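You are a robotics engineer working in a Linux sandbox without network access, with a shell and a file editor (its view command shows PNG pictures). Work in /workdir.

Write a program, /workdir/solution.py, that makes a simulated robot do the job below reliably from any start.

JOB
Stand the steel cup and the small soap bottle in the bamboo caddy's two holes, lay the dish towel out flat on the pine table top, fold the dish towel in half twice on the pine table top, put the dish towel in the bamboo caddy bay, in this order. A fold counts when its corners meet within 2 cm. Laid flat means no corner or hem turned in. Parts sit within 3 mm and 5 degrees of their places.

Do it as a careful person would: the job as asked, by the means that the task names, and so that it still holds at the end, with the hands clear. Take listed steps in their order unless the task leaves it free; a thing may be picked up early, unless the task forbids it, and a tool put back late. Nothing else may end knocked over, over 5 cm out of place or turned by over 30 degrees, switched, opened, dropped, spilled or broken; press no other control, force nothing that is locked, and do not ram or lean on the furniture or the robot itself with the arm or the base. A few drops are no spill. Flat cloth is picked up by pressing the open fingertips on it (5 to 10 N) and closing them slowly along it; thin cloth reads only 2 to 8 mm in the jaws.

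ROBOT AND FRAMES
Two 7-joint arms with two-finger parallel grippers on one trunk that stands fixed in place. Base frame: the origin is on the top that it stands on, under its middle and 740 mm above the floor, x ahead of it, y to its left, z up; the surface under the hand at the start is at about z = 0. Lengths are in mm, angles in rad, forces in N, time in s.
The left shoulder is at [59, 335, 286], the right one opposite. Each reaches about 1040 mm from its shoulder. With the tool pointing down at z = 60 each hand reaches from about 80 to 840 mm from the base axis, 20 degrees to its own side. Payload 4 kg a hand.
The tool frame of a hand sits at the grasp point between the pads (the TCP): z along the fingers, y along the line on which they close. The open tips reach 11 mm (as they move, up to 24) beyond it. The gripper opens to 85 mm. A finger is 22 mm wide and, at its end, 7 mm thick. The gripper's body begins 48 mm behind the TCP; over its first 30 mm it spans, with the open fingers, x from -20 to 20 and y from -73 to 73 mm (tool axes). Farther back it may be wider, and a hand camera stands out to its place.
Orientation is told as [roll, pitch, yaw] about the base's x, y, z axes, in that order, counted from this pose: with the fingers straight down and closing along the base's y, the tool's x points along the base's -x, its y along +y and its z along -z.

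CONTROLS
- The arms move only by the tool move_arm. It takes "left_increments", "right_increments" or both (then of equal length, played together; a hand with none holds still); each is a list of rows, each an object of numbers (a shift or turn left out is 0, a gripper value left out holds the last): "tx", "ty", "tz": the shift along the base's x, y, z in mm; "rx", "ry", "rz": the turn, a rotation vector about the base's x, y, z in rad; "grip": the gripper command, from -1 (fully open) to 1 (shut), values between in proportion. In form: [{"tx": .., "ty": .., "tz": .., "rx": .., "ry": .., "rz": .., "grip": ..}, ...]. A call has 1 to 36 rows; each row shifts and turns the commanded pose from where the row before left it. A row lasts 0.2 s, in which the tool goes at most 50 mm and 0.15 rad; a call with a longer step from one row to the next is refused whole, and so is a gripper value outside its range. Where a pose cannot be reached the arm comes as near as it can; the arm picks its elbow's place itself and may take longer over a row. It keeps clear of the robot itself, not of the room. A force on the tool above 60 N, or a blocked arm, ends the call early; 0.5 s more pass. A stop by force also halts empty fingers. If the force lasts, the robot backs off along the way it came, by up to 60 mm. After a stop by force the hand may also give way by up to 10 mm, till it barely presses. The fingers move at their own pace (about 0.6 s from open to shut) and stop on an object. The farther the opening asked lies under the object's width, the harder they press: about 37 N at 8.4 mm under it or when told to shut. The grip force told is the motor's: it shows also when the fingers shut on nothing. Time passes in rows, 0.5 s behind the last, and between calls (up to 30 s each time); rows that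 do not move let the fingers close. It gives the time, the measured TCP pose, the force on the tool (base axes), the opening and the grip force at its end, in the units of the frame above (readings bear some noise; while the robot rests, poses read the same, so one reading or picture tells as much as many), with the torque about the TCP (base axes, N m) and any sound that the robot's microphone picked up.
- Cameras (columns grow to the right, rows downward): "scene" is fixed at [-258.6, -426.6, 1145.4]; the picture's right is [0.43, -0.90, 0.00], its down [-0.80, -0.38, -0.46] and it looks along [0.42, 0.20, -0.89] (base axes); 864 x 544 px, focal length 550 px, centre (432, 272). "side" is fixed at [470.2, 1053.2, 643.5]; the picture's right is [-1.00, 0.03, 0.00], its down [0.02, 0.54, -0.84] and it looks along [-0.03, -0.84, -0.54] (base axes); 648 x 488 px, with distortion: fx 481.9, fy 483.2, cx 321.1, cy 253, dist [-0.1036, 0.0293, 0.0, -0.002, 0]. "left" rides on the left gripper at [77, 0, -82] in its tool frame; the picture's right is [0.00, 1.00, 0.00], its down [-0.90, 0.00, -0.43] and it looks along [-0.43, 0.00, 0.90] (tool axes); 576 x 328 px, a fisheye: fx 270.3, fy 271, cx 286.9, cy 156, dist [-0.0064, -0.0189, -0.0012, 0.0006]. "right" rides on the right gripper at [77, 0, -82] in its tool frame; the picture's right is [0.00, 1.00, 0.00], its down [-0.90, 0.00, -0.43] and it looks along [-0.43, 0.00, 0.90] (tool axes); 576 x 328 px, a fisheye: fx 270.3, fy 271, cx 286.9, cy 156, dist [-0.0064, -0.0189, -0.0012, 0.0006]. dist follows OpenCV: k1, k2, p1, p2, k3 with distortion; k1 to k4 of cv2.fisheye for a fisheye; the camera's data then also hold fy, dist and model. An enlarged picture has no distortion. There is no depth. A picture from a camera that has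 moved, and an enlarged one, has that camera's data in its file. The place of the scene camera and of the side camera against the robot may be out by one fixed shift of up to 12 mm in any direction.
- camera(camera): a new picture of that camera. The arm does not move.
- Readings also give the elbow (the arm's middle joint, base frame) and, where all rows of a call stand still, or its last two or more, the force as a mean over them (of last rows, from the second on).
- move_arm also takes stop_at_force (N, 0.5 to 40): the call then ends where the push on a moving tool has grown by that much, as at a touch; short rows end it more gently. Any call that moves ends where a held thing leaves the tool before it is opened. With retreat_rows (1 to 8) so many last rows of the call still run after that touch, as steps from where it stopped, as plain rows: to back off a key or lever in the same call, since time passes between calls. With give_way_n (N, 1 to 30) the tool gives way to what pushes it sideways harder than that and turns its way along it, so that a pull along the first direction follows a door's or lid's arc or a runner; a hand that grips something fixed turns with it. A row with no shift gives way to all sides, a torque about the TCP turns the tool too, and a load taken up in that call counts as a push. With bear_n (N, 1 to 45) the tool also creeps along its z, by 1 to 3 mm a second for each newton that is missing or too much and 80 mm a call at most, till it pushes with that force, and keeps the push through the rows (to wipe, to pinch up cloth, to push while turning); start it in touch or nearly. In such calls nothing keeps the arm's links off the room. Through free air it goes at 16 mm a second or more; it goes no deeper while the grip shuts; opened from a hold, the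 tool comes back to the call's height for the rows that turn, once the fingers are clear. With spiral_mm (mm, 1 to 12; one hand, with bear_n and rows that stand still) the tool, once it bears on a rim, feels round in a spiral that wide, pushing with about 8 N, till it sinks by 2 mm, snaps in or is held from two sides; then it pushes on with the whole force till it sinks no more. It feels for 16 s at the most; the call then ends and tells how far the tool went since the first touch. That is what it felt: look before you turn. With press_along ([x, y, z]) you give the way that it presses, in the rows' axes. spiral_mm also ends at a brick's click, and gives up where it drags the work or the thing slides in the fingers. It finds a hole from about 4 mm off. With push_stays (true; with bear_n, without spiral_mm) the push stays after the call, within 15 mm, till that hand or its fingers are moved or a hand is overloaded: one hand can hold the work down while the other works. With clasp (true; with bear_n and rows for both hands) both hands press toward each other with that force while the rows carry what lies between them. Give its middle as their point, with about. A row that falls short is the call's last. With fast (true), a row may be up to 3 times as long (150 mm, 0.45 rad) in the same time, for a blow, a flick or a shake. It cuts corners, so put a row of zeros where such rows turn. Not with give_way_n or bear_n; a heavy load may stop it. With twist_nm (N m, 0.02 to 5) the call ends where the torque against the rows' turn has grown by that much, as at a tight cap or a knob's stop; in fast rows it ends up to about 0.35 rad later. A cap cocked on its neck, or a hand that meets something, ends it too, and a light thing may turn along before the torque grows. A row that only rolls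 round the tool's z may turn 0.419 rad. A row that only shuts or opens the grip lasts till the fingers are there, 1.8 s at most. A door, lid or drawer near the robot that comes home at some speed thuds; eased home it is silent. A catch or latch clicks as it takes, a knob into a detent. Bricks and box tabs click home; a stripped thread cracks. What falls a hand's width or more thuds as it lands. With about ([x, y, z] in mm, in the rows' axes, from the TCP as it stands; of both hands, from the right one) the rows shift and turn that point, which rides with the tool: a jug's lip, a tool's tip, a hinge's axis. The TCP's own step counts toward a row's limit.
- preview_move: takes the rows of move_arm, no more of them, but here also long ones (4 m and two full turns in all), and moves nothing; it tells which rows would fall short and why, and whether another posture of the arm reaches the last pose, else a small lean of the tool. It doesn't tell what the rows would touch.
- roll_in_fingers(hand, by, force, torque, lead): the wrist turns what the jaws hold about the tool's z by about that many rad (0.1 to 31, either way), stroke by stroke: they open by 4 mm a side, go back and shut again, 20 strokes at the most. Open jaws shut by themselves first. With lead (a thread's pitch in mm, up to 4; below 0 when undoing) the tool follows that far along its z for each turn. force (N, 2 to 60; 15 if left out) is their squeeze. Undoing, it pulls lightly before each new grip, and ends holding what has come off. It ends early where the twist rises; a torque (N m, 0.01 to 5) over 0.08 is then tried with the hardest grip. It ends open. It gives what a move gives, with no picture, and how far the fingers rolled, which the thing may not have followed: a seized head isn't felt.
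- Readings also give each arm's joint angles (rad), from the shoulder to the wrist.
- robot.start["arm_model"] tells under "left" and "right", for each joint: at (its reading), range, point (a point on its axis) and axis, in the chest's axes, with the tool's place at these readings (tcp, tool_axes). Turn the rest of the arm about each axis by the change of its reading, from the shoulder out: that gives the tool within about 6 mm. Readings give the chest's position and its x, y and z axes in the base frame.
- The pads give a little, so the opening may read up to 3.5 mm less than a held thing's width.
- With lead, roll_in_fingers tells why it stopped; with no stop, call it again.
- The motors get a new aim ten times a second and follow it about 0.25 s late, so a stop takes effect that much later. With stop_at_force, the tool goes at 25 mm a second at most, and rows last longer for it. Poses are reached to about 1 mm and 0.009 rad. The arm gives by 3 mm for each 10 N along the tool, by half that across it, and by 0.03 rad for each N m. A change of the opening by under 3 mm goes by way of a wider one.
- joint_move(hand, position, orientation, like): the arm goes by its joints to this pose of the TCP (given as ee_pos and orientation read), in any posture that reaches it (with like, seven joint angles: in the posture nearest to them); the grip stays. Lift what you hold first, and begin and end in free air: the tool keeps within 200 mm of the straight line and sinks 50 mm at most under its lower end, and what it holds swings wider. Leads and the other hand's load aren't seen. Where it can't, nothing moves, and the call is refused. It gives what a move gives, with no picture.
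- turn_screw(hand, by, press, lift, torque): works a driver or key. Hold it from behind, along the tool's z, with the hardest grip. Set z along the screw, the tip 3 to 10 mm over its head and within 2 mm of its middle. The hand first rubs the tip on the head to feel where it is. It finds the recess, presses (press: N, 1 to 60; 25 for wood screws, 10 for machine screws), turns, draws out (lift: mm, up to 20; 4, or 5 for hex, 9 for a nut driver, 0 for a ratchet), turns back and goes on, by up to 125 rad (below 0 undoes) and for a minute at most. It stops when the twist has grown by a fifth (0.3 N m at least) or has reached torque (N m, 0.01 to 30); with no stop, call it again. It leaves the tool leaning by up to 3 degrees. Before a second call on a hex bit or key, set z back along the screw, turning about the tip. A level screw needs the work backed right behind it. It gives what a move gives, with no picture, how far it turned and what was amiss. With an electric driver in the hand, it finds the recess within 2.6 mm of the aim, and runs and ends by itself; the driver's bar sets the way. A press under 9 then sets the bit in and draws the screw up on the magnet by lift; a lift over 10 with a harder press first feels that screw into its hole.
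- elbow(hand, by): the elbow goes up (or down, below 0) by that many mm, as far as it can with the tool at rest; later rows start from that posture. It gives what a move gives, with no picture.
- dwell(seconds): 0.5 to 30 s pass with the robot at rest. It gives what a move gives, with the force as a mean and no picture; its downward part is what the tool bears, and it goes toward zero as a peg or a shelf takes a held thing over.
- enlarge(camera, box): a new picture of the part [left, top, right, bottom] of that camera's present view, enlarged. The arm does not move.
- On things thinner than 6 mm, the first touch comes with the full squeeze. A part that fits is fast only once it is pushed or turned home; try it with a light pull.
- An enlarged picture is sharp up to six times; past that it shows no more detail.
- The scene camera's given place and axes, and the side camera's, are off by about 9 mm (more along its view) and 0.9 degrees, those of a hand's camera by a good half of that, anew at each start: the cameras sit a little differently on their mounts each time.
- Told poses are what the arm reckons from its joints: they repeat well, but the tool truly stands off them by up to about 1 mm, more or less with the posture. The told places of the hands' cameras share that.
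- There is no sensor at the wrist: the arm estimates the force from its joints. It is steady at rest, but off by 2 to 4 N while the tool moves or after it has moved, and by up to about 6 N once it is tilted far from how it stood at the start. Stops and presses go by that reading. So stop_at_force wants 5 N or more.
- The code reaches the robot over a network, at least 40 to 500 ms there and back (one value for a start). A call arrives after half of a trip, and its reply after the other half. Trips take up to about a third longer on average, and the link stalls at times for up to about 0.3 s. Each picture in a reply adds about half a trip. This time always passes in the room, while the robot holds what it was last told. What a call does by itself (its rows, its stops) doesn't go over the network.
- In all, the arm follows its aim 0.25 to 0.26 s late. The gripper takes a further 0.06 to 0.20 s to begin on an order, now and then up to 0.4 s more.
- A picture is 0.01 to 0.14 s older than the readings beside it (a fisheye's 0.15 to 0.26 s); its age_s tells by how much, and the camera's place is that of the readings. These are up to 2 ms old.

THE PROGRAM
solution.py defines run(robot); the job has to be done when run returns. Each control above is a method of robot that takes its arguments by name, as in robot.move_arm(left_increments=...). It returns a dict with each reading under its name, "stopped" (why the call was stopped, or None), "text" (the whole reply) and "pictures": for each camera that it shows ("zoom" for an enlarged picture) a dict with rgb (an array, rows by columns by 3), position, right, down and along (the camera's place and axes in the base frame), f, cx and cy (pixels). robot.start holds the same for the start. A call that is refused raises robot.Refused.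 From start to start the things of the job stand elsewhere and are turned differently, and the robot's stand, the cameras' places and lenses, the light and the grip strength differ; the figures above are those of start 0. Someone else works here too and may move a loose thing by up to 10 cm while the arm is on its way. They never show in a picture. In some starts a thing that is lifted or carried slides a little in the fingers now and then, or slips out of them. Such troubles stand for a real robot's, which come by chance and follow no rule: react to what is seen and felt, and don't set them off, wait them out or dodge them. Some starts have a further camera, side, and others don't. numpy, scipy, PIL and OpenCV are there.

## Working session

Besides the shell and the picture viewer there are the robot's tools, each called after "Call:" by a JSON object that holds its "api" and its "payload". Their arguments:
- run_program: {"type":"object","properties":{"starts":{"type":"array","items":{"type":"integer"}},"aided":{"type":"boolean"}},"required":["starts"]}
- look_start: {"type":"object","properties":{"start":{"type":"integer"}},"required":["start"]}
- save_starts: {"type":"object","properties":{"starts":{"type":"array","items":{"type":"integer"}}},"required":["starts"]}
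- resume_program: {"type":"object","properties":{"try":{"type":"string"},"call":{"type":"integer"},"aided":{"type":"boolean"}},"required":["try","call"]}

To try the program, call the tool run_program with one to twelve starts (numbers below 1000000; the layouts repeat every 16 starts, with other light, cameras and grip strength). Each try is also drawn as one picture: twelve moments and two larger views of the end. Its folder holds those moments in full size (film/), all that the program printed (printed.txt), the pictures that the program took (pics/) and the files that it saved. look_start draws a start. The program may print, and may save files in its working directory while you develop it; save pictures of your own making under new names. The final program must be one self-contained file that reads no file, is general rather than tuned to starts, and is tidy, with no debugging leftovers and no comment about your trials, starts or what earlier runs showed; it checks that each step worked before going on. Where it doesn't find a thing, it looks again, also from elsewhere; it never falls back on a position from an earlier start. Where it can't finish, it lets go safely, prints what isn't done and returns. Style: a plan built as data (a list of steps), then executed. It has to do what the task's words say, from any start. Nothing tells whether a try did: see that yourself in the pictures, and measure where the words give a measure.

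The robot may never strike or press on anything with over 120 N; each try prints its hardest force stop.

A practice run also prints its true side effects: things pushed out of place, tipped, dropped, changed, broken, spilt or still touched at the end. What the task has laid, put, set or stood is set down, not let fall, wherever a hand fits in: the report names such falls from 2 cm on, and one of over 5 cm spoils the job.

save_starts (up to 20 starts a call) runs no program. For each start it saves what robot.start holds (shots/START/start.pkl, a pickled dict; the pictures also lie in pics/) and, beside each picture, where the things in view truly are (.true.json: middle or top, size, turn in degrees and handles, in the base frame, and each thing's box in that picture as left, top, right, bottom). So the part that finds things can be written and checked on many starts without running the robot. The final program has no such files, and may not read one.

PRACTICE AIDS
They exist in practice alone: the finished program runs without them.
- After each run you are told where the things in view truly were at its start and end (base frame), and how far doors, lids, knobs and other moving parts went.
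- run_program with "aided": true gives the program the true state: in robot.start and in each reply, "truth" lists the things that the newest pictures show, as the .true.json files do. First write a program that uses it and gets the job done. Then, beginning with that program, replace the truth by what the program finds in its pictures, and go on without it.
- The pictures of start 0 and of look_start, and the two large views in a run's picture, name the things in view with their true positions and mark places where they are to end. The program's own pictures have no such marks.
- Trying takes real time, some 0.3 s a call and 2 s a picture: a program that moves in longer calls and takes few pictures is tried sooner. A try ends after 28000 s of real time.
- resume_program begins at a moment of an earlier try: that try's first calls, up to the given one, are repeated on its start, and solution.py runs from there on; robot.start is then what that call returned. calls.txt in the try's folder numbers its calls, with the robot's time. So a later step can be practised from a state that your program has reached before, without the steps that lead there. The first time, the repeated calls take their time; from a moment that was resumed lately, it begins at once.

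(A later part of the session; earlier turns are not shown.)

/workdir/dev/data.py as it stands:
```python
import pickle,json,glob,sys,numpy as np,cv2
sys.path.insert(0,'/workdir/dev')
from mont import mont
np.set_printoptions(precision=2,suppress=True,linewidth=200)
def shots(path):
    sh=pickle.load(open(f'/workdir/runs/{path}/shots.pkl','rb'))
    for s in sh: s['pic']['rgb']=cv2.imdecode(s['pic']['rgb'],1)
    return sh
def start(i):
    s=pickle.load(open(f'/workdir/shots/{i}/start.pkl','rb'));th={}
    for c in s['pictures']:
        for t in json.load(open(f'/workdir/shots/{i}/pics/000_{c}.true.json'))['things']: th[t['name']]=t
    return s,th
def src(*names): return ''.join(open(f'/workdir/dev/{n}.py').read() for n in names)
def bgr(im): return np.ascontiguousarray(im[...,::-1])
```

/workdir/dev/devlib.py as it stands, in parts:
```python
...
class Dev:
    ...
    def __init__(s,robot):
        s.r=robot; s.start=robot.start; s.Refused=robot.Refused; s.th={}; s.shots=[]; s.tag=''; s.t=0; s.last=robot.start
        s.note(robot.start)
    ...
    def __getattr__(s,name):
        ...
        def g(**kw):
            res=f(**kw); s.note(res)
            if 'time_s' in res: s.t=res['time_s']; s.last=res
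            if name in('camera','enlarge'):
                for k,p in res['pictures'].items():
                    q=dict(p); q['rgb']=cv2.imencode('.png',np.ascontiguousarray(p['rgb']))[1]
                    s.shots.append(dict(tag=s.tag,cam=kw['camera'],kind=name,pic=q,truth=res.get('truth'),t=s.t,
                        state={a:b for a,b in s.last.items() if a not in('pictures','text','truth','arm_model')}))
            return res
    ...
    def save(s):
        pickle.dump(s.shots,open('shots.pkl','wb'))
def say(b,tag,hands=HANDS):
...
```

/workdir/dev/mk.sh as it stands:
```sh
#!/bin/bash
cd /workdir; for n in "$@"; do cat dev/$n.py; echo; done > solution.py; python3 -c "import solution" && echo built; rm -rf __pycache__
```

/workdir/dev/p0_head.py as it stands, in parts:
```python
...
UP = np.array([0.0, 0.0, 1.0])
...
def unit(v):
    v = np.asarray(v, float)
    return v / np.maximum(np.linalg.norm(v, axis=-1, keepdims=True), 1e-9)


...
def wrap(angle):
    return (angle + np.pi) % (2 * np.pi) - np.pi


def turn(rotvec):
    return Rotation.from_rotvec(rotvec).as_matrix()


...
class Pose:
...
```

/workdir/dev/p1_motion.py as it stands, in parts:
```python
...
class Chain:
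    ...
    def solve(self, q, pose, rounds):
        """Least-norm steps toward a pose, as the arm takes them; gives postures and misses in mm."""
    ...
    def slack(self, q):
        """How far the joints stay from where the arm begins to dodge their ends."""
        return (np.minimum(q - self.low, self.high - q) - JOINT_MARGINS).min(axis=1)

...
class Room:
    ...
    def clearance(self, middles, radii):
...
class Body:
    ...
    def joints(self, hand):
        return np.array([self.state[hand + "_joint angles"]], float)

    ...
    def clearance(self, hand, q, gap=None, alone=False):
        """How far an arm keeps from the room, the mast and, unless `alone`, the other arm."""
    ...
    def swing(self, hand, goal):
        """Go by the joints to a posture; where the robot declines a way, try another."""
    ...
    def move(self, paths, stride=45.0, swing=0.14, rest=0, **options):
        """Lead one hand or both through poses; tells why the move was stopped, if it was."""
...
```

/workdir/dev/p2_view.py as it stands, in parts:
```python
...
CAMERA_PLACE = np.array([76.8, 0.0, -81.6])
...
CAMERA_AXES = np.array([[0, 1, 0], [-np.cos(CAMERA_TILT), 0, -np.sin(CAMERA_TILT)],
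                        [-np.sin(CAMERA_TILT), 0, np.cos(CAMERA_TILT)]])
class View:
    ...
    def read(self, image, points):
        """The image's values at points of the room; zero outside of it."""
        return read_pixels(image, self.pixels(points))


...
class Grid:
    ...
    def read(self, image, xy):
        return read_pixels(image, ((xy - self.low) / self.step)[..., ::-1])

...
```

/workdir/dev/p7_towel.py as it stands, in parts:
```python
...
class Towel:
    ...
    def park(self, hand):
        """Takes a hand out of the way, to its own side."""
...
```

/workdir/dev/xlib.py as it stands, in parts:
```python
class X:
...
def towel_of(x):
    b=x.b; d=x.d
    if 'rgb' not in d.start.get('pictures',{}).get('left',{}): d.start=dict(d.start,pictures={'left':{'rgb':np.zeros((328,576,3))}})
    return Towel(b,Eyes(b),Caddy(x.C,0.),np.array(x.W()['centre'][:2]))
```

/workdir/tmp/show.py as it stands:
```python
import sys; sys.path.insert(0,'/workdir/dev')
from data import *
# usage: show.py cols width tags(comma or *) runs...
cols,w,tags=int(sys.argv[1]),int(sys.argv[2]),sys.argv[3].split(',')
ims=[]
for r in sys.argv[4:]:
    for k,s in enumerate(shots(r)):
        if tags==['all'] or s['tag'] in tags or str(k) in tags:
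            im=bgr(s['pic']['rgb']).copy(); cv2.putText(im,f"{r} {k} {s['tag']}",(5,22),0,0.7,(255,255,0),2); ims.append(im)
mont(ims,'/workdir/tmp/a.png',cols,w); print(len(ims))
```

View /workdir/tmp/a.png

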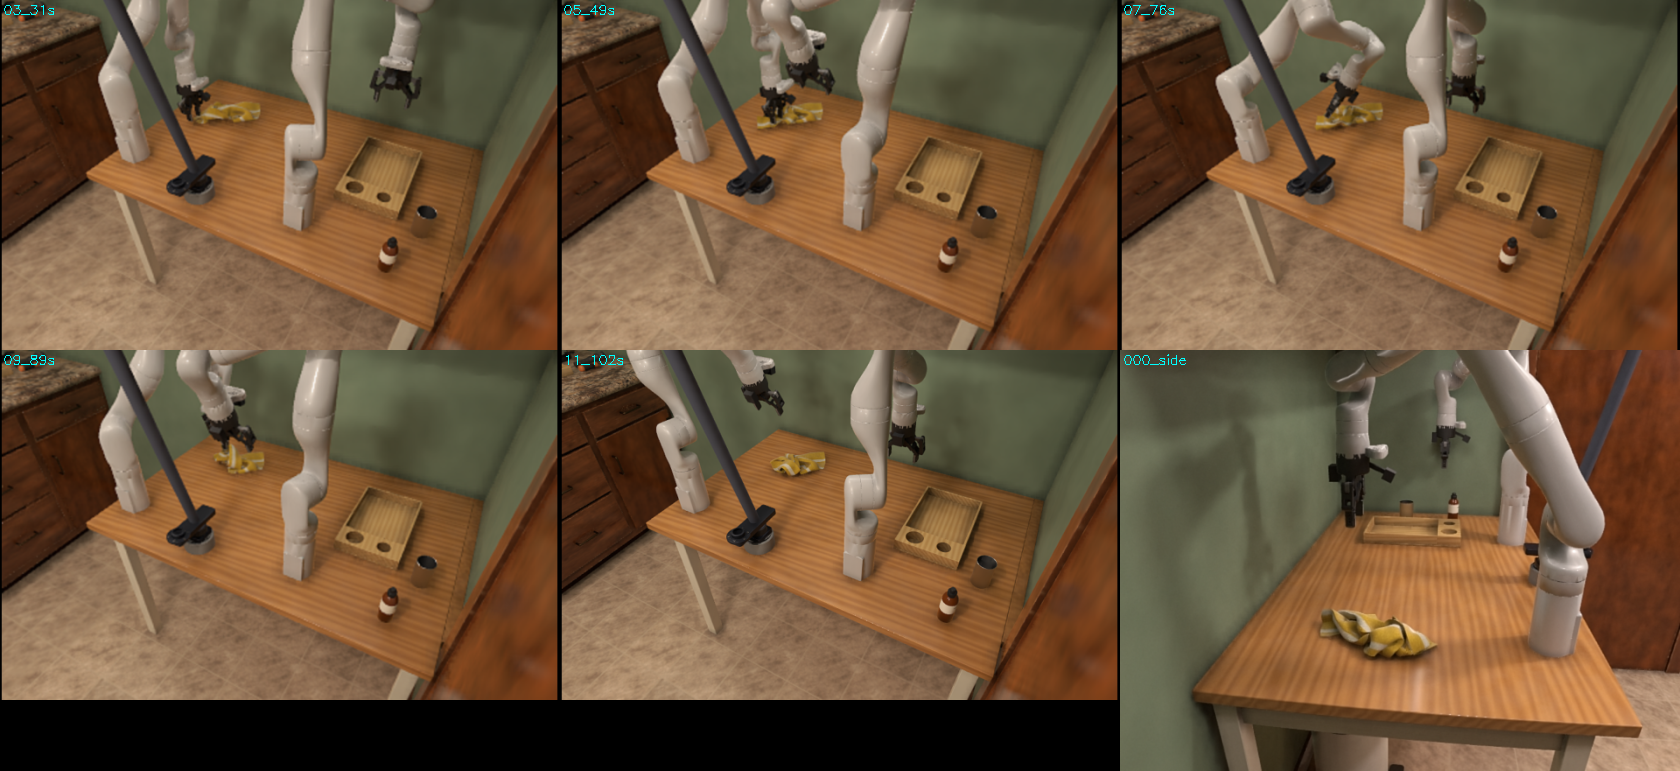

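```bash
cd /workdir; python3 - <<'E'
s=open('dev/devlib.py').read()
s=s.replace("s.shots=[]; s.tag=''","s.shots=[]; s.log=[]; s.tag=''")
s=s.replace("            if 'time_s' in res: s.t=res['time_s']; s.last=res\n","""            if 'time_s' in res: s.t=res['time_s']; s.last=res
            s.log.append(dict(name=name,kw=kw,tag=s.tag,state={a:b for a,b in res.items() if a not in('pictures','arm_model')}))
""")
s=s.replace("        pickle.dump(s.shots,open('shots.pkl','wb'))","        pickle.dump(s.shots,open('shots.pkl','wb')); pickle.dump(s.log,open('log.pkl','wb'))")
open('dev/devlib.py','w').write(s)
E
cat > dev/e8.py <<'E'
def run(robot):
    x=X(robot); b=x.b; d=x.d; t=towel_of(x)
    try:
        t.park('right')
        for n,(p,look) in enumerate((((380,x.T[1]+200,200),(0.6,-0.3,0.75)),((330,x.T[1]+30,250),(0.7,-0.1,0.7)),((420,x.T[1]+100,330),(0.1,-0.8,0.6)))):
            z=unit(look); done=False
            for roll in (0,3.14,1.57,-1.57,0.8,-0.8,2.4,-2.4):
                r=unit(np.cross(z,UP)); A=turn(z*roll)@np.array([r,np.cross(z,r),z]).T; R=A@CAMERA_AXES
                pose=Pose(np.array(p)-R@CAMERA_PLACE,R,85); ch=b.chains['left']
                q=np.random.default_rng(0).uniform(ch.low,ch.high,(300,7)); q,miss=ch.solve(q,pose,40); q=wrap(q); q=q[(miss<1)&(ch.slack(q)>0)]
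                if len(q):
                    b.room.CABINET_HEIGHT=620; q=q[b.clearance('left',q)>25]; b.room.CABINET_HEIGHT=700
                if len(q):
                    try: b.swing('left',q[np.argmin(np.abs(q-b.joints('left')).sum(1))]); b.move({'left':[pose]},rest=2)
                    except Trouble as e: print(e); continue
                    d.tag=f'u{n}'; d.camera(camera='left'); print(n,roll,[t['name'] for t in d.shots[-1]['truth']]); break
    except Trouble as e: print('TROUBLE',e)
    finally: d.save()
E
dev/mk.sh p0_head p1_motion p2_view p3_find p4_cloth p5_eyes p7_towel devlib xlib e8
```

```text
built
```

Call:
{"api": "run_program", "payload": {"starts": [4,13], "aided": true}}

```text
start 4: the program ran to its end; ended at 33 s after 19 calls; force stops 0; side effects: none; picture: runs/009_start4/film.png
truly, at the start (base frame, mm): steel brush cup middle [207.0, -421.0, 43.0], turned 118.0 degrees; small soap bottle middle [376.0, -436.0, 59.0], turned 106.0 degrees; dish towel middle [361.0, 504.0, 26.0], its own corners [[234.0, 499.0, 4.0], [341.0, 495.0, 1.0], [491.0, 505.0, 13.0], [338.0, 408.0, 1.0]], 24% lying open; pine table top top [298.0, 75.0, 0.0], turned -90.0 degrees; bamboo caddy bay top [394.0, -245.0, 6.0], turned -90.0 degrees; bamboo caddy middle [358.0, -245.0, 20.0], turned -90.0 degrees
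truly, at the end (base frame, mm): steel brush cup middle [207.0, -421.0, 43.0], turned 118.0 degrees; small soap bottle middle [376.0, -436.0, 59.0], turned 106.0 degrees; dish towel middle [361.0, 504.0, 26.0], its own corners [[234.0, 499.0, 4.0], [341.0, 495.0, 1.0], [491.0, 505.0, 13.0], [338.0, 408.0, 1.0]], 24% lying open; pine table top top [298.0, 75.0, 0.0], turned -90.0 degrees; bamboo caddy bay top [394.0, -245.0, 6.0], turned -90.0 degrees; bamboo caddy middle [358.0, -245.0, 20.0], turned -90.0 degrees
0 2.4 ['steel brush cup', 'small soap bottle', 'dish towel', 'pine table top', 'bamboo caddy bay', 'bamboo caddy']
2 0 ['steel brush cup', 'small soap bottle', 'dish towel', 'pine table top', 'bamboo caddy bay', 'bamboo caddy']

start 13: the program ran to its end; ended at 66 s after 41 calls; force stops 0; side effects: none; picture: runs/009_start13/film.png
truly, at the start (base frame, mm): steel brush cup middle [180.0, -670.0, 43.0], turned 61.0 degrees; small soap bottle middle [11.0, -613.0, 59.0], turned 10.0 degrees; dish towel middle [433.0, 198.0, 19.0], its own corners [[332.0, 275.0, 1.0], [429.0, 205.0, 1.0], [572.0, 125.0, 1.0], [436.0, 136.0, 1.0]], 25% lying open; pine table top top [298.0, -175.0, 0.0], turned -90.0 degrees; bamboo caddy bay top [394.0, -495.0, 6.0], turned -90.0 degrees; bamboo caddy middle [358.0, -495.0, 20.0], turned -90.0 degrees
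truly, at the end (base frame, mm): steel brush cup middle [180.0, -670.0, 43.0], turned 61.0 degrees; small soap bottle middle [11.0, -613.0, 59.0], turned 10.0 degrees; dish towel middle [433.0, 198.0, 19.0], its own corners [[332.0, 275.0, 1.0], [429.0, 205.0, 1.0], [572.0, 125.0, 1.0], [436.0, 136.0, 1.0]], 25% lying open; pine table top top [298.0, -175.0, 0.0], turned -90.0 degrees; bamboo caddy bay top [394.0, -495.0, 6.0], turned -90.0 degrees; bamboo caddy middle [358.0, -495.0, 20.0], turned -90.0 degrees
joint_move was refused: it found no way there; nothing moved
0 -2.4 ['steel brush cup', 'small soap bottle', 'dish towel', 'pine table top', 'bamboo caddy bay', 'bamboo caddy']
1 3.14 ['steel brush cup', 'small soap bottle', 'dish towel', 'pine table top', 'bamboo caddy bay', 'bamboo caddy']
joint_move was refused: it found no way there; nothing moved
2 3.14 ['steel brush cup', 'small soap bottle', 'dish towel', 'pine table top', 'bamboo caddy bay', 'bamboo caddy']
```

```bash
cd /workdir; python3 tmp/show.py 2 800 all 009_start4 009_start13
```

```text
5
```

View /workdir/tmp/a.png

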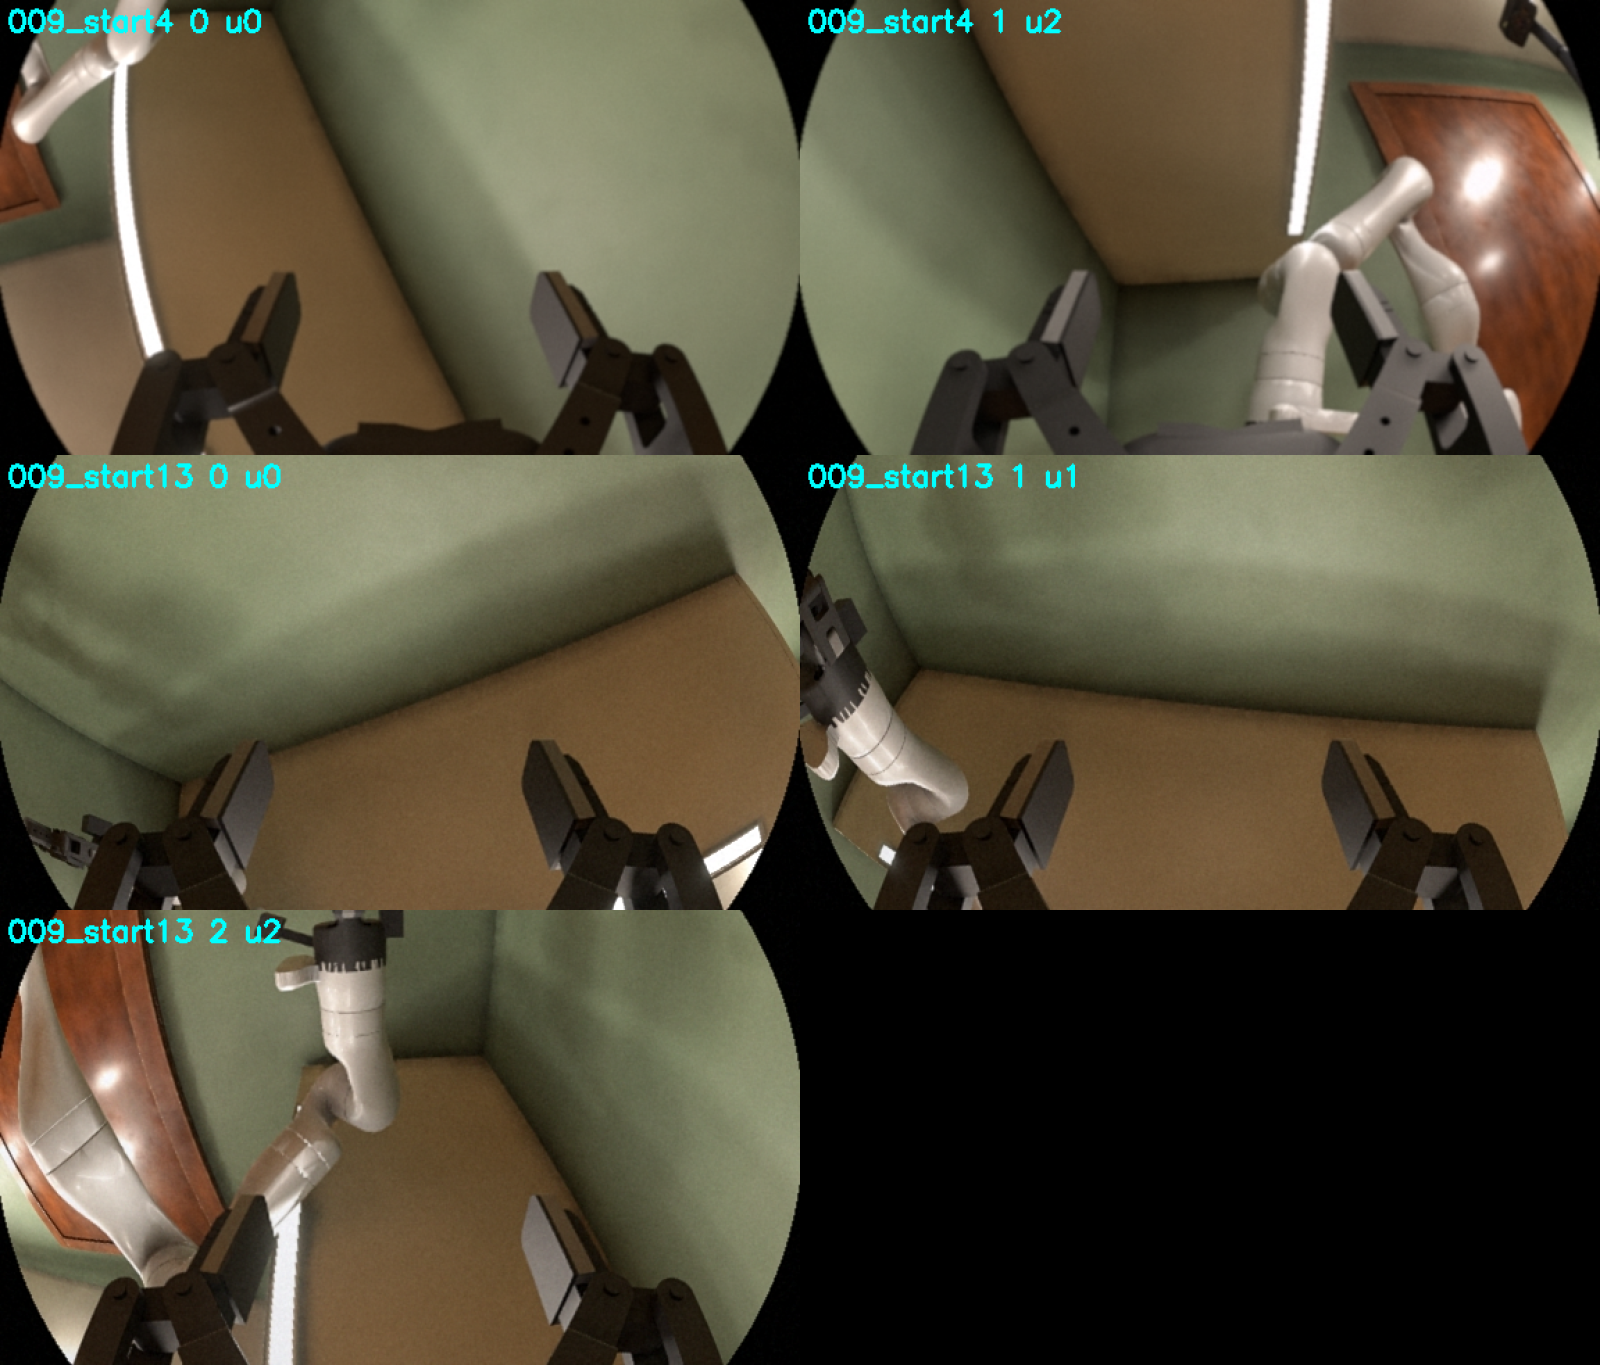

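```bash
cd /workdir; ls; ls dev tmp runs; wc -l dev/*.py; cat dev/mk.sh; cat dev/p0_head.py dev/p1_motion.py
```

```text
dev
pics
runs
shots
solution.py
start0
tmp
dev:
base0.py
data.py
devlib.py
e1.py
e2.py
e3.py
e4.py
e5.py
e6.py
e7.py
e8.py
mk.sh
mont.py
p0_head.py
p1_motion.py
p2_view.py
p3_find.py
p4_cloth.py
p5_eyes.py
p7_towel.py
xlib.py

runs:
002_start0
003_start0
003_start2
003_start3
003_start8
004_start0
004_start1
004_start11
004_start12
004_start13
004_start14
004_start15
004_start18
004_start2
004_start4
004_start7
004_start9
005_start11
005_start13
005_start5
005_start7
005_start8
005_start9
006_start0
006_start12
006_start13
006_start5
006_start7
006_start8
007_start0
007_start11
007_start12
007_start14
007_start2
007_start4
007_start6
007_start8
008_start0
008_start1
008_start12
008_start13
008_start2
008_start4
008_start7
008_start8
009_start13
009_start4

tmp:
a.png
b.png
ik.py
kin.py
mo.pkl
offs.pkl
scenes0.png
scenes12.png
scenes16.png
scenes4.png
scenes8.png
show.py
t1.py
t10.py
t11.py
t12.py
t13.py
t14.py
t15.py
t16.py
t2.py
t3.py
t4.py
t5.py
t6.py
t7.py
t8.py
t9.py
tri.py
tv.py
v.py
views.py
   43 dev/base0.py
   15 dev/data.py
   27 dev/devlib.py
   22 dev/e1.py
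   26 dev/e2.py
   20 dev/e3.py
   48 dev/e4.py
   36 dev/e5.py
   21 dev/e6.py
   12 dev/e7.py
   18 dev/e8.py
   16 dev/mont.py
  101 dev/p0_head.py
  337 dev/p1_motion.py
  216 dev/p2_view.py
  130 dev/p3_find.py
  106 dev/p4_cloth.py
   39 dev/p5_eyes.py
  241 dev/p7_towel.py
   44 dev/xlib.py
 1518 total
#!/bin/bash
cd /workdir; for n in "$@"; do cat dev/$n.py; echo; done > solution.py; python3 -c "import solution" && echo built; rm -rf __pycache__
"""Stow the cup and the soap bottle in the caddy, then spread, fold and stow the dish towel.

Lengths are in mm and angles in rad, in the robot's base frame.
"""
from dataclasses import dataclass, field
from itertools import combinations, product

import cv2
import numpy as np
from scipy import ndimage
from scipy.optimize import least_squares, minimize
from scipy.spatial.transform import Rotation

HANDS = ("left", "right")
UP = np.array([0.0, 0.0, 1.0])


class Trouble(Exception):
    """A step did not work out."""


# ---------------------------------------------------------------- geometry

def unit(v):
    v = np.asarray(v, float)
    return v / np.maximum(np.linalg.norm(v, axis=-1, keepdims=True), 1e-9)


def dist(a, b):
    return float(np.linalg.norm(np.subtract(a, b)))


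def at(xy, z):
    return np.array([xy[0], xy[1], z], float)


def bearing(v):
    return float(np.arctan2(v[1], v[0]))


def toward(angle):
    return np.array([np.cos(angle), np.sin(angle)])


def across(v):
    return np.array([-v[1], v[0]], float)


def wrap(angle):
    return (angle + np.pi) % (2 * np.pi) - np.pi


def turn(rotvec):
    return Rotation.from_rotvec(rotvec).as_matrix()


def turn_between(a, b):
    return Rotation.from_matrix(b @ np.swapaxes(a, -1, -2)).as_rotvec()


def grip_frame(heading, lean=0.0):
    """Fingers down, the camera's side at `heading`, the fingertips swung to that side by `lean`."""
    return turn(UP * heading) @ np.diag([1.0, -1.0, -1.0]) @ turn([0.0, lean, 0.0])


def tipped(frame, direction, angle):
    """The frame with its fingertips swung by `angle` toward a level direction."""
    return turn(at(across(unit(direction)), 0) * -angle) @ frame


@dataclass
class Pose:
    p: np.ndarray
    R: np.ndarray
    gap: float = None

    def shifted(self, by, gap=None):
        return Pose(self.p + np.asarray(by, float), self.R, gap)

    def at_height(self, z, gap=None):
        return Pose(at(self.p, z), self.R, gap)


def steps_between(a, b, stride, swing):
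    spin = np.linalg.norm(turn_between(a.R, b.R))
    return max(1, int(np.ceil(dist(a.p, b.p) / stride)), int(np.ceil(spin / swing)))


def blend(a, b, count):
    spin = turn_between(a.R, b.R)
    return [Pose(a.p + (b.p - a.p) * k / count, turn(spin * k / count) @ a.R, b.gap)
            for k in range(1, count + 1)]


def densify(path, stride=45.0, swing=0.2):
    dense = [path[0]]
    for a, b in zip(path, path[1:]):
        dense += blend(a, b, steps_between(a, b, stride, swing))
    return dense


# ---------------------------------------------------------------- the arms and the room

FULL_GAP = 85.0
JOINT_MARGINS = np.array([0.25, 0.25, 0.25, 0.04, 0.25, 0.2, 0.25])
HAND_BALLS = np.array([
    [0, 0, -68, 36], [0, 0, -110, 42], [0, 0, -160, 48], [0, 0, -215, 48], [0, 0, -265, 48],
    [77, 0, -86, 22], [45, 0, -115, 22], [55, 25, -165, 26], [55, -25, -165, 26],
    [0, -14, -40, 17], [0, 14, -40, 17], [0, -4, 6, 11], [0, 4, 6, 11]], float)
FINGER_SIDES = np.r_[np.zeros(len(HAND_BALLS) - 4), -1, 1, -1, 1]
MAST_BALLS = np.array([[-0.27 * max(z - 130, 0), 0, z, 45] for z in range(40, 760, 70)]
                      + [[-113, 0, 830, 75]], float)


class Chain:
    """The kinematics of one arm, for many postures at once."""

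    def __init__(self, model, chest):
        self.zero = np.array(model["at"])
        self.low, self.high = np.array(model["range"]).T
        self.points = np.array(model["point"]) + chest
        self.axes = unit(model["axis"])
        self.skew = np.cross(np.eye(3), self.axes[:, None, :])
        self.tcp = np.array(model["tcp"]) + chest
        self.tool = Rotation.from_matrix(np.array(model["tool_axes"]).T).as_matrix()

    def forward(self, q):
        change = (q - self.zero)[..., None, None]
        local = np.eye(3) + np.sin(change) * self.skew + (1 - np.cos(change)) * (self.skew @ self.skew)
        R, shift = np.tile(np.eye(3), (len(q), 1, 1)), np.zeros((len(q), 3))
        points, axes = np.empty((2, len(q), 7, 3))
        for j, point in enumerate(self.points):
            points[:, j], axes[:, j] = R @ point + shift, R @ self.axes[j]
            R = R @ local[:, j]
            shift = points[:, j] - R @ point
        return points, axes, R @ self.tcp + shift, R @ self.tool

    def solve(self, q, pose, rounds):
        """Least-norm steps toward a pose, as the arm takes them; gives postures and misses in mm."""
        for k in range(rounds + 1):
            points, axes, tcp, R = self.forward(q)
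            error = np.hstack([(pose.p - tcp) / 1000, turn_between(R, pose.R)])
            if k == rounds:
                break
            J = np.concatenate([np.cross(axes, tcp[:, None] - points) / 1000, axes], axis=2)
            gram = np.swapaxes(J, 1, 2) @ J + 2e-4 * np.eye(6)
            step = (J @ np.linalg.solve(gram, error[..., None]))[..., 0]
            q = q + step / np.maximum(1, np.abs(step).max(axis=1, keepdims=True) / 0.5)
        return q, np.linalg.norm(error * [1000, 1000, 1000, 200, 200, 200], axis=1)

    def postures(self, pose):
        """Elbow-up postures that reach a pose."""
        facing = bearing(pose.p - 310 * pose.R[:, 2] - self.points[0]) * self.axes[0, 2]
        q = np.array([[facing + share * swivel, lift, swivel, 1.8, 0, 1.0, 0] for swivel in np.linspace(-1.4, 1.4, 11)
                      for lift, share in ((0.6, 0.5), (0.2, 0.8), (-0.2, 0.8))])
        R = self.forward(q)[3]
        q[:, 6] += np.arctan2(R[:, :, 1] @ pose.R[:, 0], R[:, :, 0] @ pose.R[:, 0])
        q, miss = self.solve(q, pose, 16)
        q = wrap(q)
        return q[(miss < 1) & (self.slack(q) > 0)]

    def slack(self, q):
        """How far the joints stay from where the arm begins to dodge their ends."""
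        return (np.minimum(q - self.low, self.high - q) - JOINT_MARGINS).min(axis=1)

    def follow(self, q, poses):
        """The postures that the arm passes along poses (poses, postures, joints), and its worst misses."""
        trail, miss = [], 0
        for pose in poses:
            q, off = self.solve(q, pose, 2)
            trail.append(q)
            miss = np.maximum(miss, off)
        return np.array(trail), miss

    def balls(self, q, gap):
        """Balls that cover the arm: middles (postures, balls, 3) and radii; the last four are the fingers."""
        points, _, tcp, R = self.forward(q)
        shoulder, elbow, wrist = points[:, 1], points[:, 3], points[:, 5]
        links = [shoulder + (elbow - shoulder) * k for k in (0.4, 0.6, 0.8, 1.0)]
        links += [elbow + (wrist - elbow) * k for k in (0.25, 0.5, 0.75, 1.0)]
        hand = HAND_BALLS[:, :3] + np.reshape(gap, (-1, 1, 1)) / 2 * FINGER_SIDES[:, None] * [0, 1, 0]
        middles = np.concatenate([np.stack(links, 1), tcp[:, None] + hand @ np.swapaxes(R, 1, 2)], axis=1)
        return middles, np.r_[52, 52, 56, 62, 52, 48, 48, 56, HAND_BALLS[:, 3]]


@dataclass
class Room:
    """The two walls at the table, the wall cabinet over it, and what stands on it."""
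    back: float
    right: float
    things: dict = field(default_factory=dict)

    CABINET_DEPTH, CABINET_HEIGHT = 415.0, 700.0
    DOOR_FROM_CORNER, DOOR_FRAME = 630.0, 30.0

    def clearance(self, middles, radii):
        x, y, z = np.moveaxis(middles, -1, 0)
        under, before = self.CABINET_HEIGHT - z, self.back - self.CABINET_DEPTH - x
        beside, behind = y - self.right - self.DOOR_FRAME, x - self.back + self.DOOR_FROM_CORNER
        gaps = [self.back - x, y - self.right, outside(under, before), outside(beside, behind)]
        for middle, axis, half, rounding, top in self.things.values():
            off = middles[..., :2] - middle
            level = outside(np.abs(off @ axis) - half[0], np.abs(off @ across(axis)) - half[1]) - rounding
            gaps.append(outside(level, z - top))
        free = np.min(gaps, axis=0) - radii
        free[:, :-4] = np.minimum(free[:, :-4], z[:, :-4] - radii[:-4])
        return free.min(axis=1)

    def put(self, name, middle, top, half=(0, 0), axis=(1, 0), rounding=0.0):
        self.things[name] = (np.array(middle[:2], float), np.array(axis, float), half, rounding, top)


def outside(a, b):
    """The signed distance from a corner whose faces lie at the signed distances a and b."""
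    return np.hypot(np.maximum(a, 0), np.maximum(b, 0)) + np.minimum(np.maximum(a, b), 0)


def ball_gap(middles, radii, others, other_radii):
    apart = np.linalg.norm(middles[..., :, None, :] - others[..., None, :, :], axis=-1)
    return (apart - radii[:, None] - other_radii).min(axis=(-1, -2))


class Body:
    """Moves the two arms and keeps them clear of the room."""

    def __init__(self, robot):
        self.robot, self.state, self.room = robot, robot.start, None
        chest = np.array(robot.start["chest position"])
        self.chains = {hand: Chain(robot.start["arm_model"][hand], chest) for hand in HANDS}
        self.random = np.random.default_rng(0)

    def pose(self, hand):
        R = Rotation.from_euler("xyz", self.state[hand + "_orientation"]).as_matrix() @ np.diag([-1.0, 1, -1])
        return Pose(np.array(self.state[hand + "_ee_pos"], float), R)

    def joints(self, hand):
        return np.array([self.state[hand + "_joint angles"]], float)

    def gap(self, hand):
        return self.state[hand + "_finger_gap"]

    def force(self, hand):
        return np.array(self.state[hand + "_wrist_force"], float)

    def call(self, control, **arguments):
        try:
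            self.state = getattr(self.robot, control)(**arguments)
        except self.robot.Refused as refusal:
            raise Trouble(f"{control} was refused: {refusal}") from refusal
        return self.state["stopped"]

    def balls(self, hand):
        return self.chains[hand].balls(self.joints(hand), self.gap(hand))

    def clearance(self, hand, q, gap=None, alone=False):
        """How far an arm keeps from the room, the mast and, unless `alone`, the other arm."""
        middles, radii = self.chains[hand].balls(q, self.gap(hand) if gap is None else gap)
        free = np.minimum(self.room.clearance(middles, radii),
                          ball_gap(middles, radii, MAST_BALLS[:, :3], MAST_BALLS[:, 3]) - 10)
        if not alone:
            free = np.minimum(free, ball_gap(middles, radii, *self.balls(other_hand(hand))) - 10)
        return free

    def gaps(self, hand, poses):
        gaps = [self.gap(hand)]
        for pose in poses:
            gaps.append(gaps[-1] if pose.gap is None else pose.gap)
        return np.array(gaps[1:], float)

    def rate(self, hand, q, path, later=()):
        """The merit of each posture for a path, and for poses to come `later`, when the other arm has moved.

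        Below zero it will not do.
        """
        chain, poses = self.chains[hand], densify([*path, *later])
        trail, miss = chain.follow(q, poses)
        flat, gaps = trail.reshape(-1, 7), np.repeat(self.gaps(hand, poses), len(q))
        now = len(densify(path)) * len(q)
        free = self.clearance(hand, flat[:now], gaps[:now])
        if later:
            free = np.r_[free, self.clearance(hand, flat[now:], gaps[now:], alone=True)]
        merit = np.minimum(free, 600 * chain.slack(flat)).reshape(trail.shape[:2]).min(axis=0)
        return np.minimum(np.minimum(merit, 150 - 50 * miss), 40.0)

    def best_posture(self, hand, path, later=()):
        q = self.chains[hand].postures(path[0])
        if not len(q):
            return -1000.0, None
        merit = self.rate(hand, q, path, later)
        best = np.argmax(merit - 3 * np.abs(q[:, 2]) - 2 * np.abs(q[:, 4]) - np.abs(q[:, 6]))
        return float(merit[best]), q[best]

    def choose(self, hand, plans, enough=20.0):
        """Of plans (path, later poses, ...), the first that leaves enough room, or else the roomiest."""
        best = (0.0, None)
        for plan in plans:
            merit = self.best_posture(hand, *plan[:2])[0]
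            if merit > best[0]:
                best = (merit, plan)
            if merit >= enough:
                break
        return best[1]

    def reach(self, hand, path, later=()):
        """Go through free air to the start of a path, in a posture that suits all of it."""
        merit, goal = self.best_posture(hand, path, later)
        if merit < 0:
            raise Trouble(f"the {hand} hand has no room at {np.round(path[0].p)}")
        if not self.can_glide(hand, path, later, min(merit, 20.0) - 3):
            self.swing(hand, goal)
        self.move({hand: path[:1]}, rest=2)

    def can_glide(self, hand, path, later, merit):
        """Whether a straight move of the tool is clear and leaves a posture that suits the path."""
        here, q = self.pose(hand), self.joints(hand)
        if np.linalg.norm(turn_between(here.R, path[0].R)) > 2.6:
            return False
        if self.rate(hand, q, [here, path[0]])[0] < max(min(merit, self.clearance(hand, q)[0] - 3), 0):
            return False
        q = self.chains[hand].follow(q, densify([here, path[0]]))[0][-1]
        return self.rate(hand, q, path, later)[0] >= max(merit, 0) and abs(q[0, 2]) < 1.5

    def swing(self, hand, goal):
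        """Go by the joints to a posture; where the robot declines a way, try another."""
        for attempt in range(8):
            try:
                for q in self.route(hand, self.joints(hand)[0], goal, detour=attempt > 0):
                    _, _, tcp, R = self.chains[hand].forward(q[None])
                    angles = Rotation.from_matrix(R[0] @ np.diag([-1.0, 1, -1])).as_euler("xyz")
                    stopped = self.call("joint_move", hand=hand, position=tcp[0].tolist(),
                                        orientation=angles.tolist(), like=q.tolist())
                    if stopped or np.abs(self.joints(hand) - q).max() > 0.35:
                        raise Trouble(f"the {hand} arm left its way: {stopped}")
                return
            except Trouble:
                if attempt == 7:
                    raise

    def route(self, hand, start, goal, detour):
        """Postures to pass on a clear way between two postures, the goal included."""
        chain = self.chains[hand]
        ends = self.clearance(hand, np.array([start, goal]))
        share = np.linspace(0, 1, 13)[1:, None]
        for spread, count in ((0.0, 1), (0.3, 40), (0.6, 150), (1.0, 400))[detour:]:
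            vias = (start + goal) / 2 + spread * self.random.normal(size=(count, 7))
            vias = np.clip(vias, chain.low + JOINT_MARGINS, chain.high - JOINT_MARGINS)[:, None]
            trail = np.concatenate([start + (vias - start) * share, vias + (goal - vias) * share], axis=1)
            free = self.clearance(hand, trail.reshape(-1, 7)).reshape(count, -1)
            tips = chain.forward(trail.reshape(-1, 7))[2][:, 2].reshape(count, -1)
            lowest = min(self.pose(hand).p[2], tips[0, -1], 90.0) - 5
            ramp = np.minimum(ends[0] - 3 + np.arange(24), ends[1] - 3 + np.arange(24)[::-1])
            good = (free >= np.minimum(ramp, 25.0)).all(axis=1) & (tips >= lowest).all(axis=1)
            if good.any():
                length = np.abs(vias[:, 0] - start).sum(axis=1) + np.abs(vias[:, 0] - goal).sum(axis=1)
                via = vias[np.argmin(np.where(good, length, np.inf)), 0]
                corners = [start, via, goal] if spread else [start, goal]
                return [q for a, b in zip(corners, corners[1:]) for q in self.hops(chain, a, b)]
        raise Trouble(f"the {hand} arm finds no clear way")

    @staticmethod
    def hops(chain, a, b):
        """Cuts a straight way of the joints into hops over which the tool strays little."""
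        for count in range(1, 9):
            tcp = chain.forward(np.linspace(a, b, 2 * count + 1))[2]
            if np.linalg.norm(tcp[1::2] - (tcp[:-1:2] + tcp[2::2]) / 2, axis=1).max() < 45:
                break
        return np.linspace(a, b, count + 1)[1:]

    def lay_out(self, paths, stride=45.0, swing=0.14):
        """The poses of both hands, row by row, from where they stand."""
        poses = {hand: [self.pose(hand)] for hand in paths}
        for goals in zip(*paths.values()):
            count = max(steps_between(poses[hand][-1], goal, stride, swing) for hand, goal in zip(paths, goals))
            for hand, goal in zip(paths, goals):
                poses[hand] += blend(poses[hand][-1], goal, count)
        return poses

    def objection(self, poses):
        """Why the hands should not go along these poses, if there is a reason."""
        balls = {hand: self.balls(hand) for hand in HANDS}
        for hand, way in poses.items():
            trail, miss = self.chains[hand].follow(self.joints(hand), way)
            balls[hand] = self.chains[hand].balls(trail[:, 0], self.gaps(hand, way))
            free = self.clearance(hand, trail[:, 0], self.gaps(hand, way), alone=True)
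            if miss[0] > 8:
                return f"the {hand} hand would fall short"
            if free.min() < min(free[0], 0) - 4:
                return f"the {hand} arm would touch something near {np.round(way[np.argmin(free)].p)}"
        apart = ball_gap(*balls["left"], *balls["right"])
        return "the arms would meet" if apart.min() < min(apart[0], 8) - 4 else None

    def move(self, paths, stride=45.0, swing=0.14, rest=0, **options):
        """Lead one hand or both through poses; tells why the move was stopped, if it was."""
        poses = self.lay_out(paths, stride, swing)
        objection = self.objection(poses)
        if objection:
            raise Trouble(objection)
        rows = {hand: [row_between(a, b) for a, b in zip(way, way[1:])] + [{"tx": 0.0}] * rest
                for hand, way in poses.items()}
        stopped = self.play(rows, **options)
        if not options:
            if stopped:
                raise Trouble(stopped)
            for hand, way in poses.items():
                if dist(self.pose(hand).p, way[-1].p) > 12:
                    raise Trouble(f"the {hand} hand fell short of {np.round(way[-1].p)}")
        return stopped

    def play(self, rows, **options):
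        for first in range(0, len(next(iter(rows.values()))), 36):
            chunk = {hand + "_increments": r[first:first + 36] for hand, r in rows.items()}
            stopped = self.call("move_arm", **chunk, **options)
            if stopped:
                return stopped
        return None

    def set_gap(self, hands, gap):
        self.play({hand: [{"grip": grip_for(gap)}] for hand in hands})


def row_between(a, b):
    row = dict(zip(("tx", "ty", "tz", "rx", "ry", "rz"), np.r_[b.p - a.p, turn_between(a.R, b.R)].tolist()))
    return row if b.gap is None else {**row, "grip": grip_for(b.gap)}


def tip_reach(gap):
    """How far the fingertips reach beyond the TCP."""
    return 11 + 13.5 * np.sqrt(1 - np.clip(gap / FULL_GAP, 0, 1) ** 2)


def grip_for(gap):
    return float(np.clip(1 - 2 * gap / FULL_GAP, -1, 1))


def other_hand(hand):
    return HANDS[1 - HANDS.index(hand)]
```

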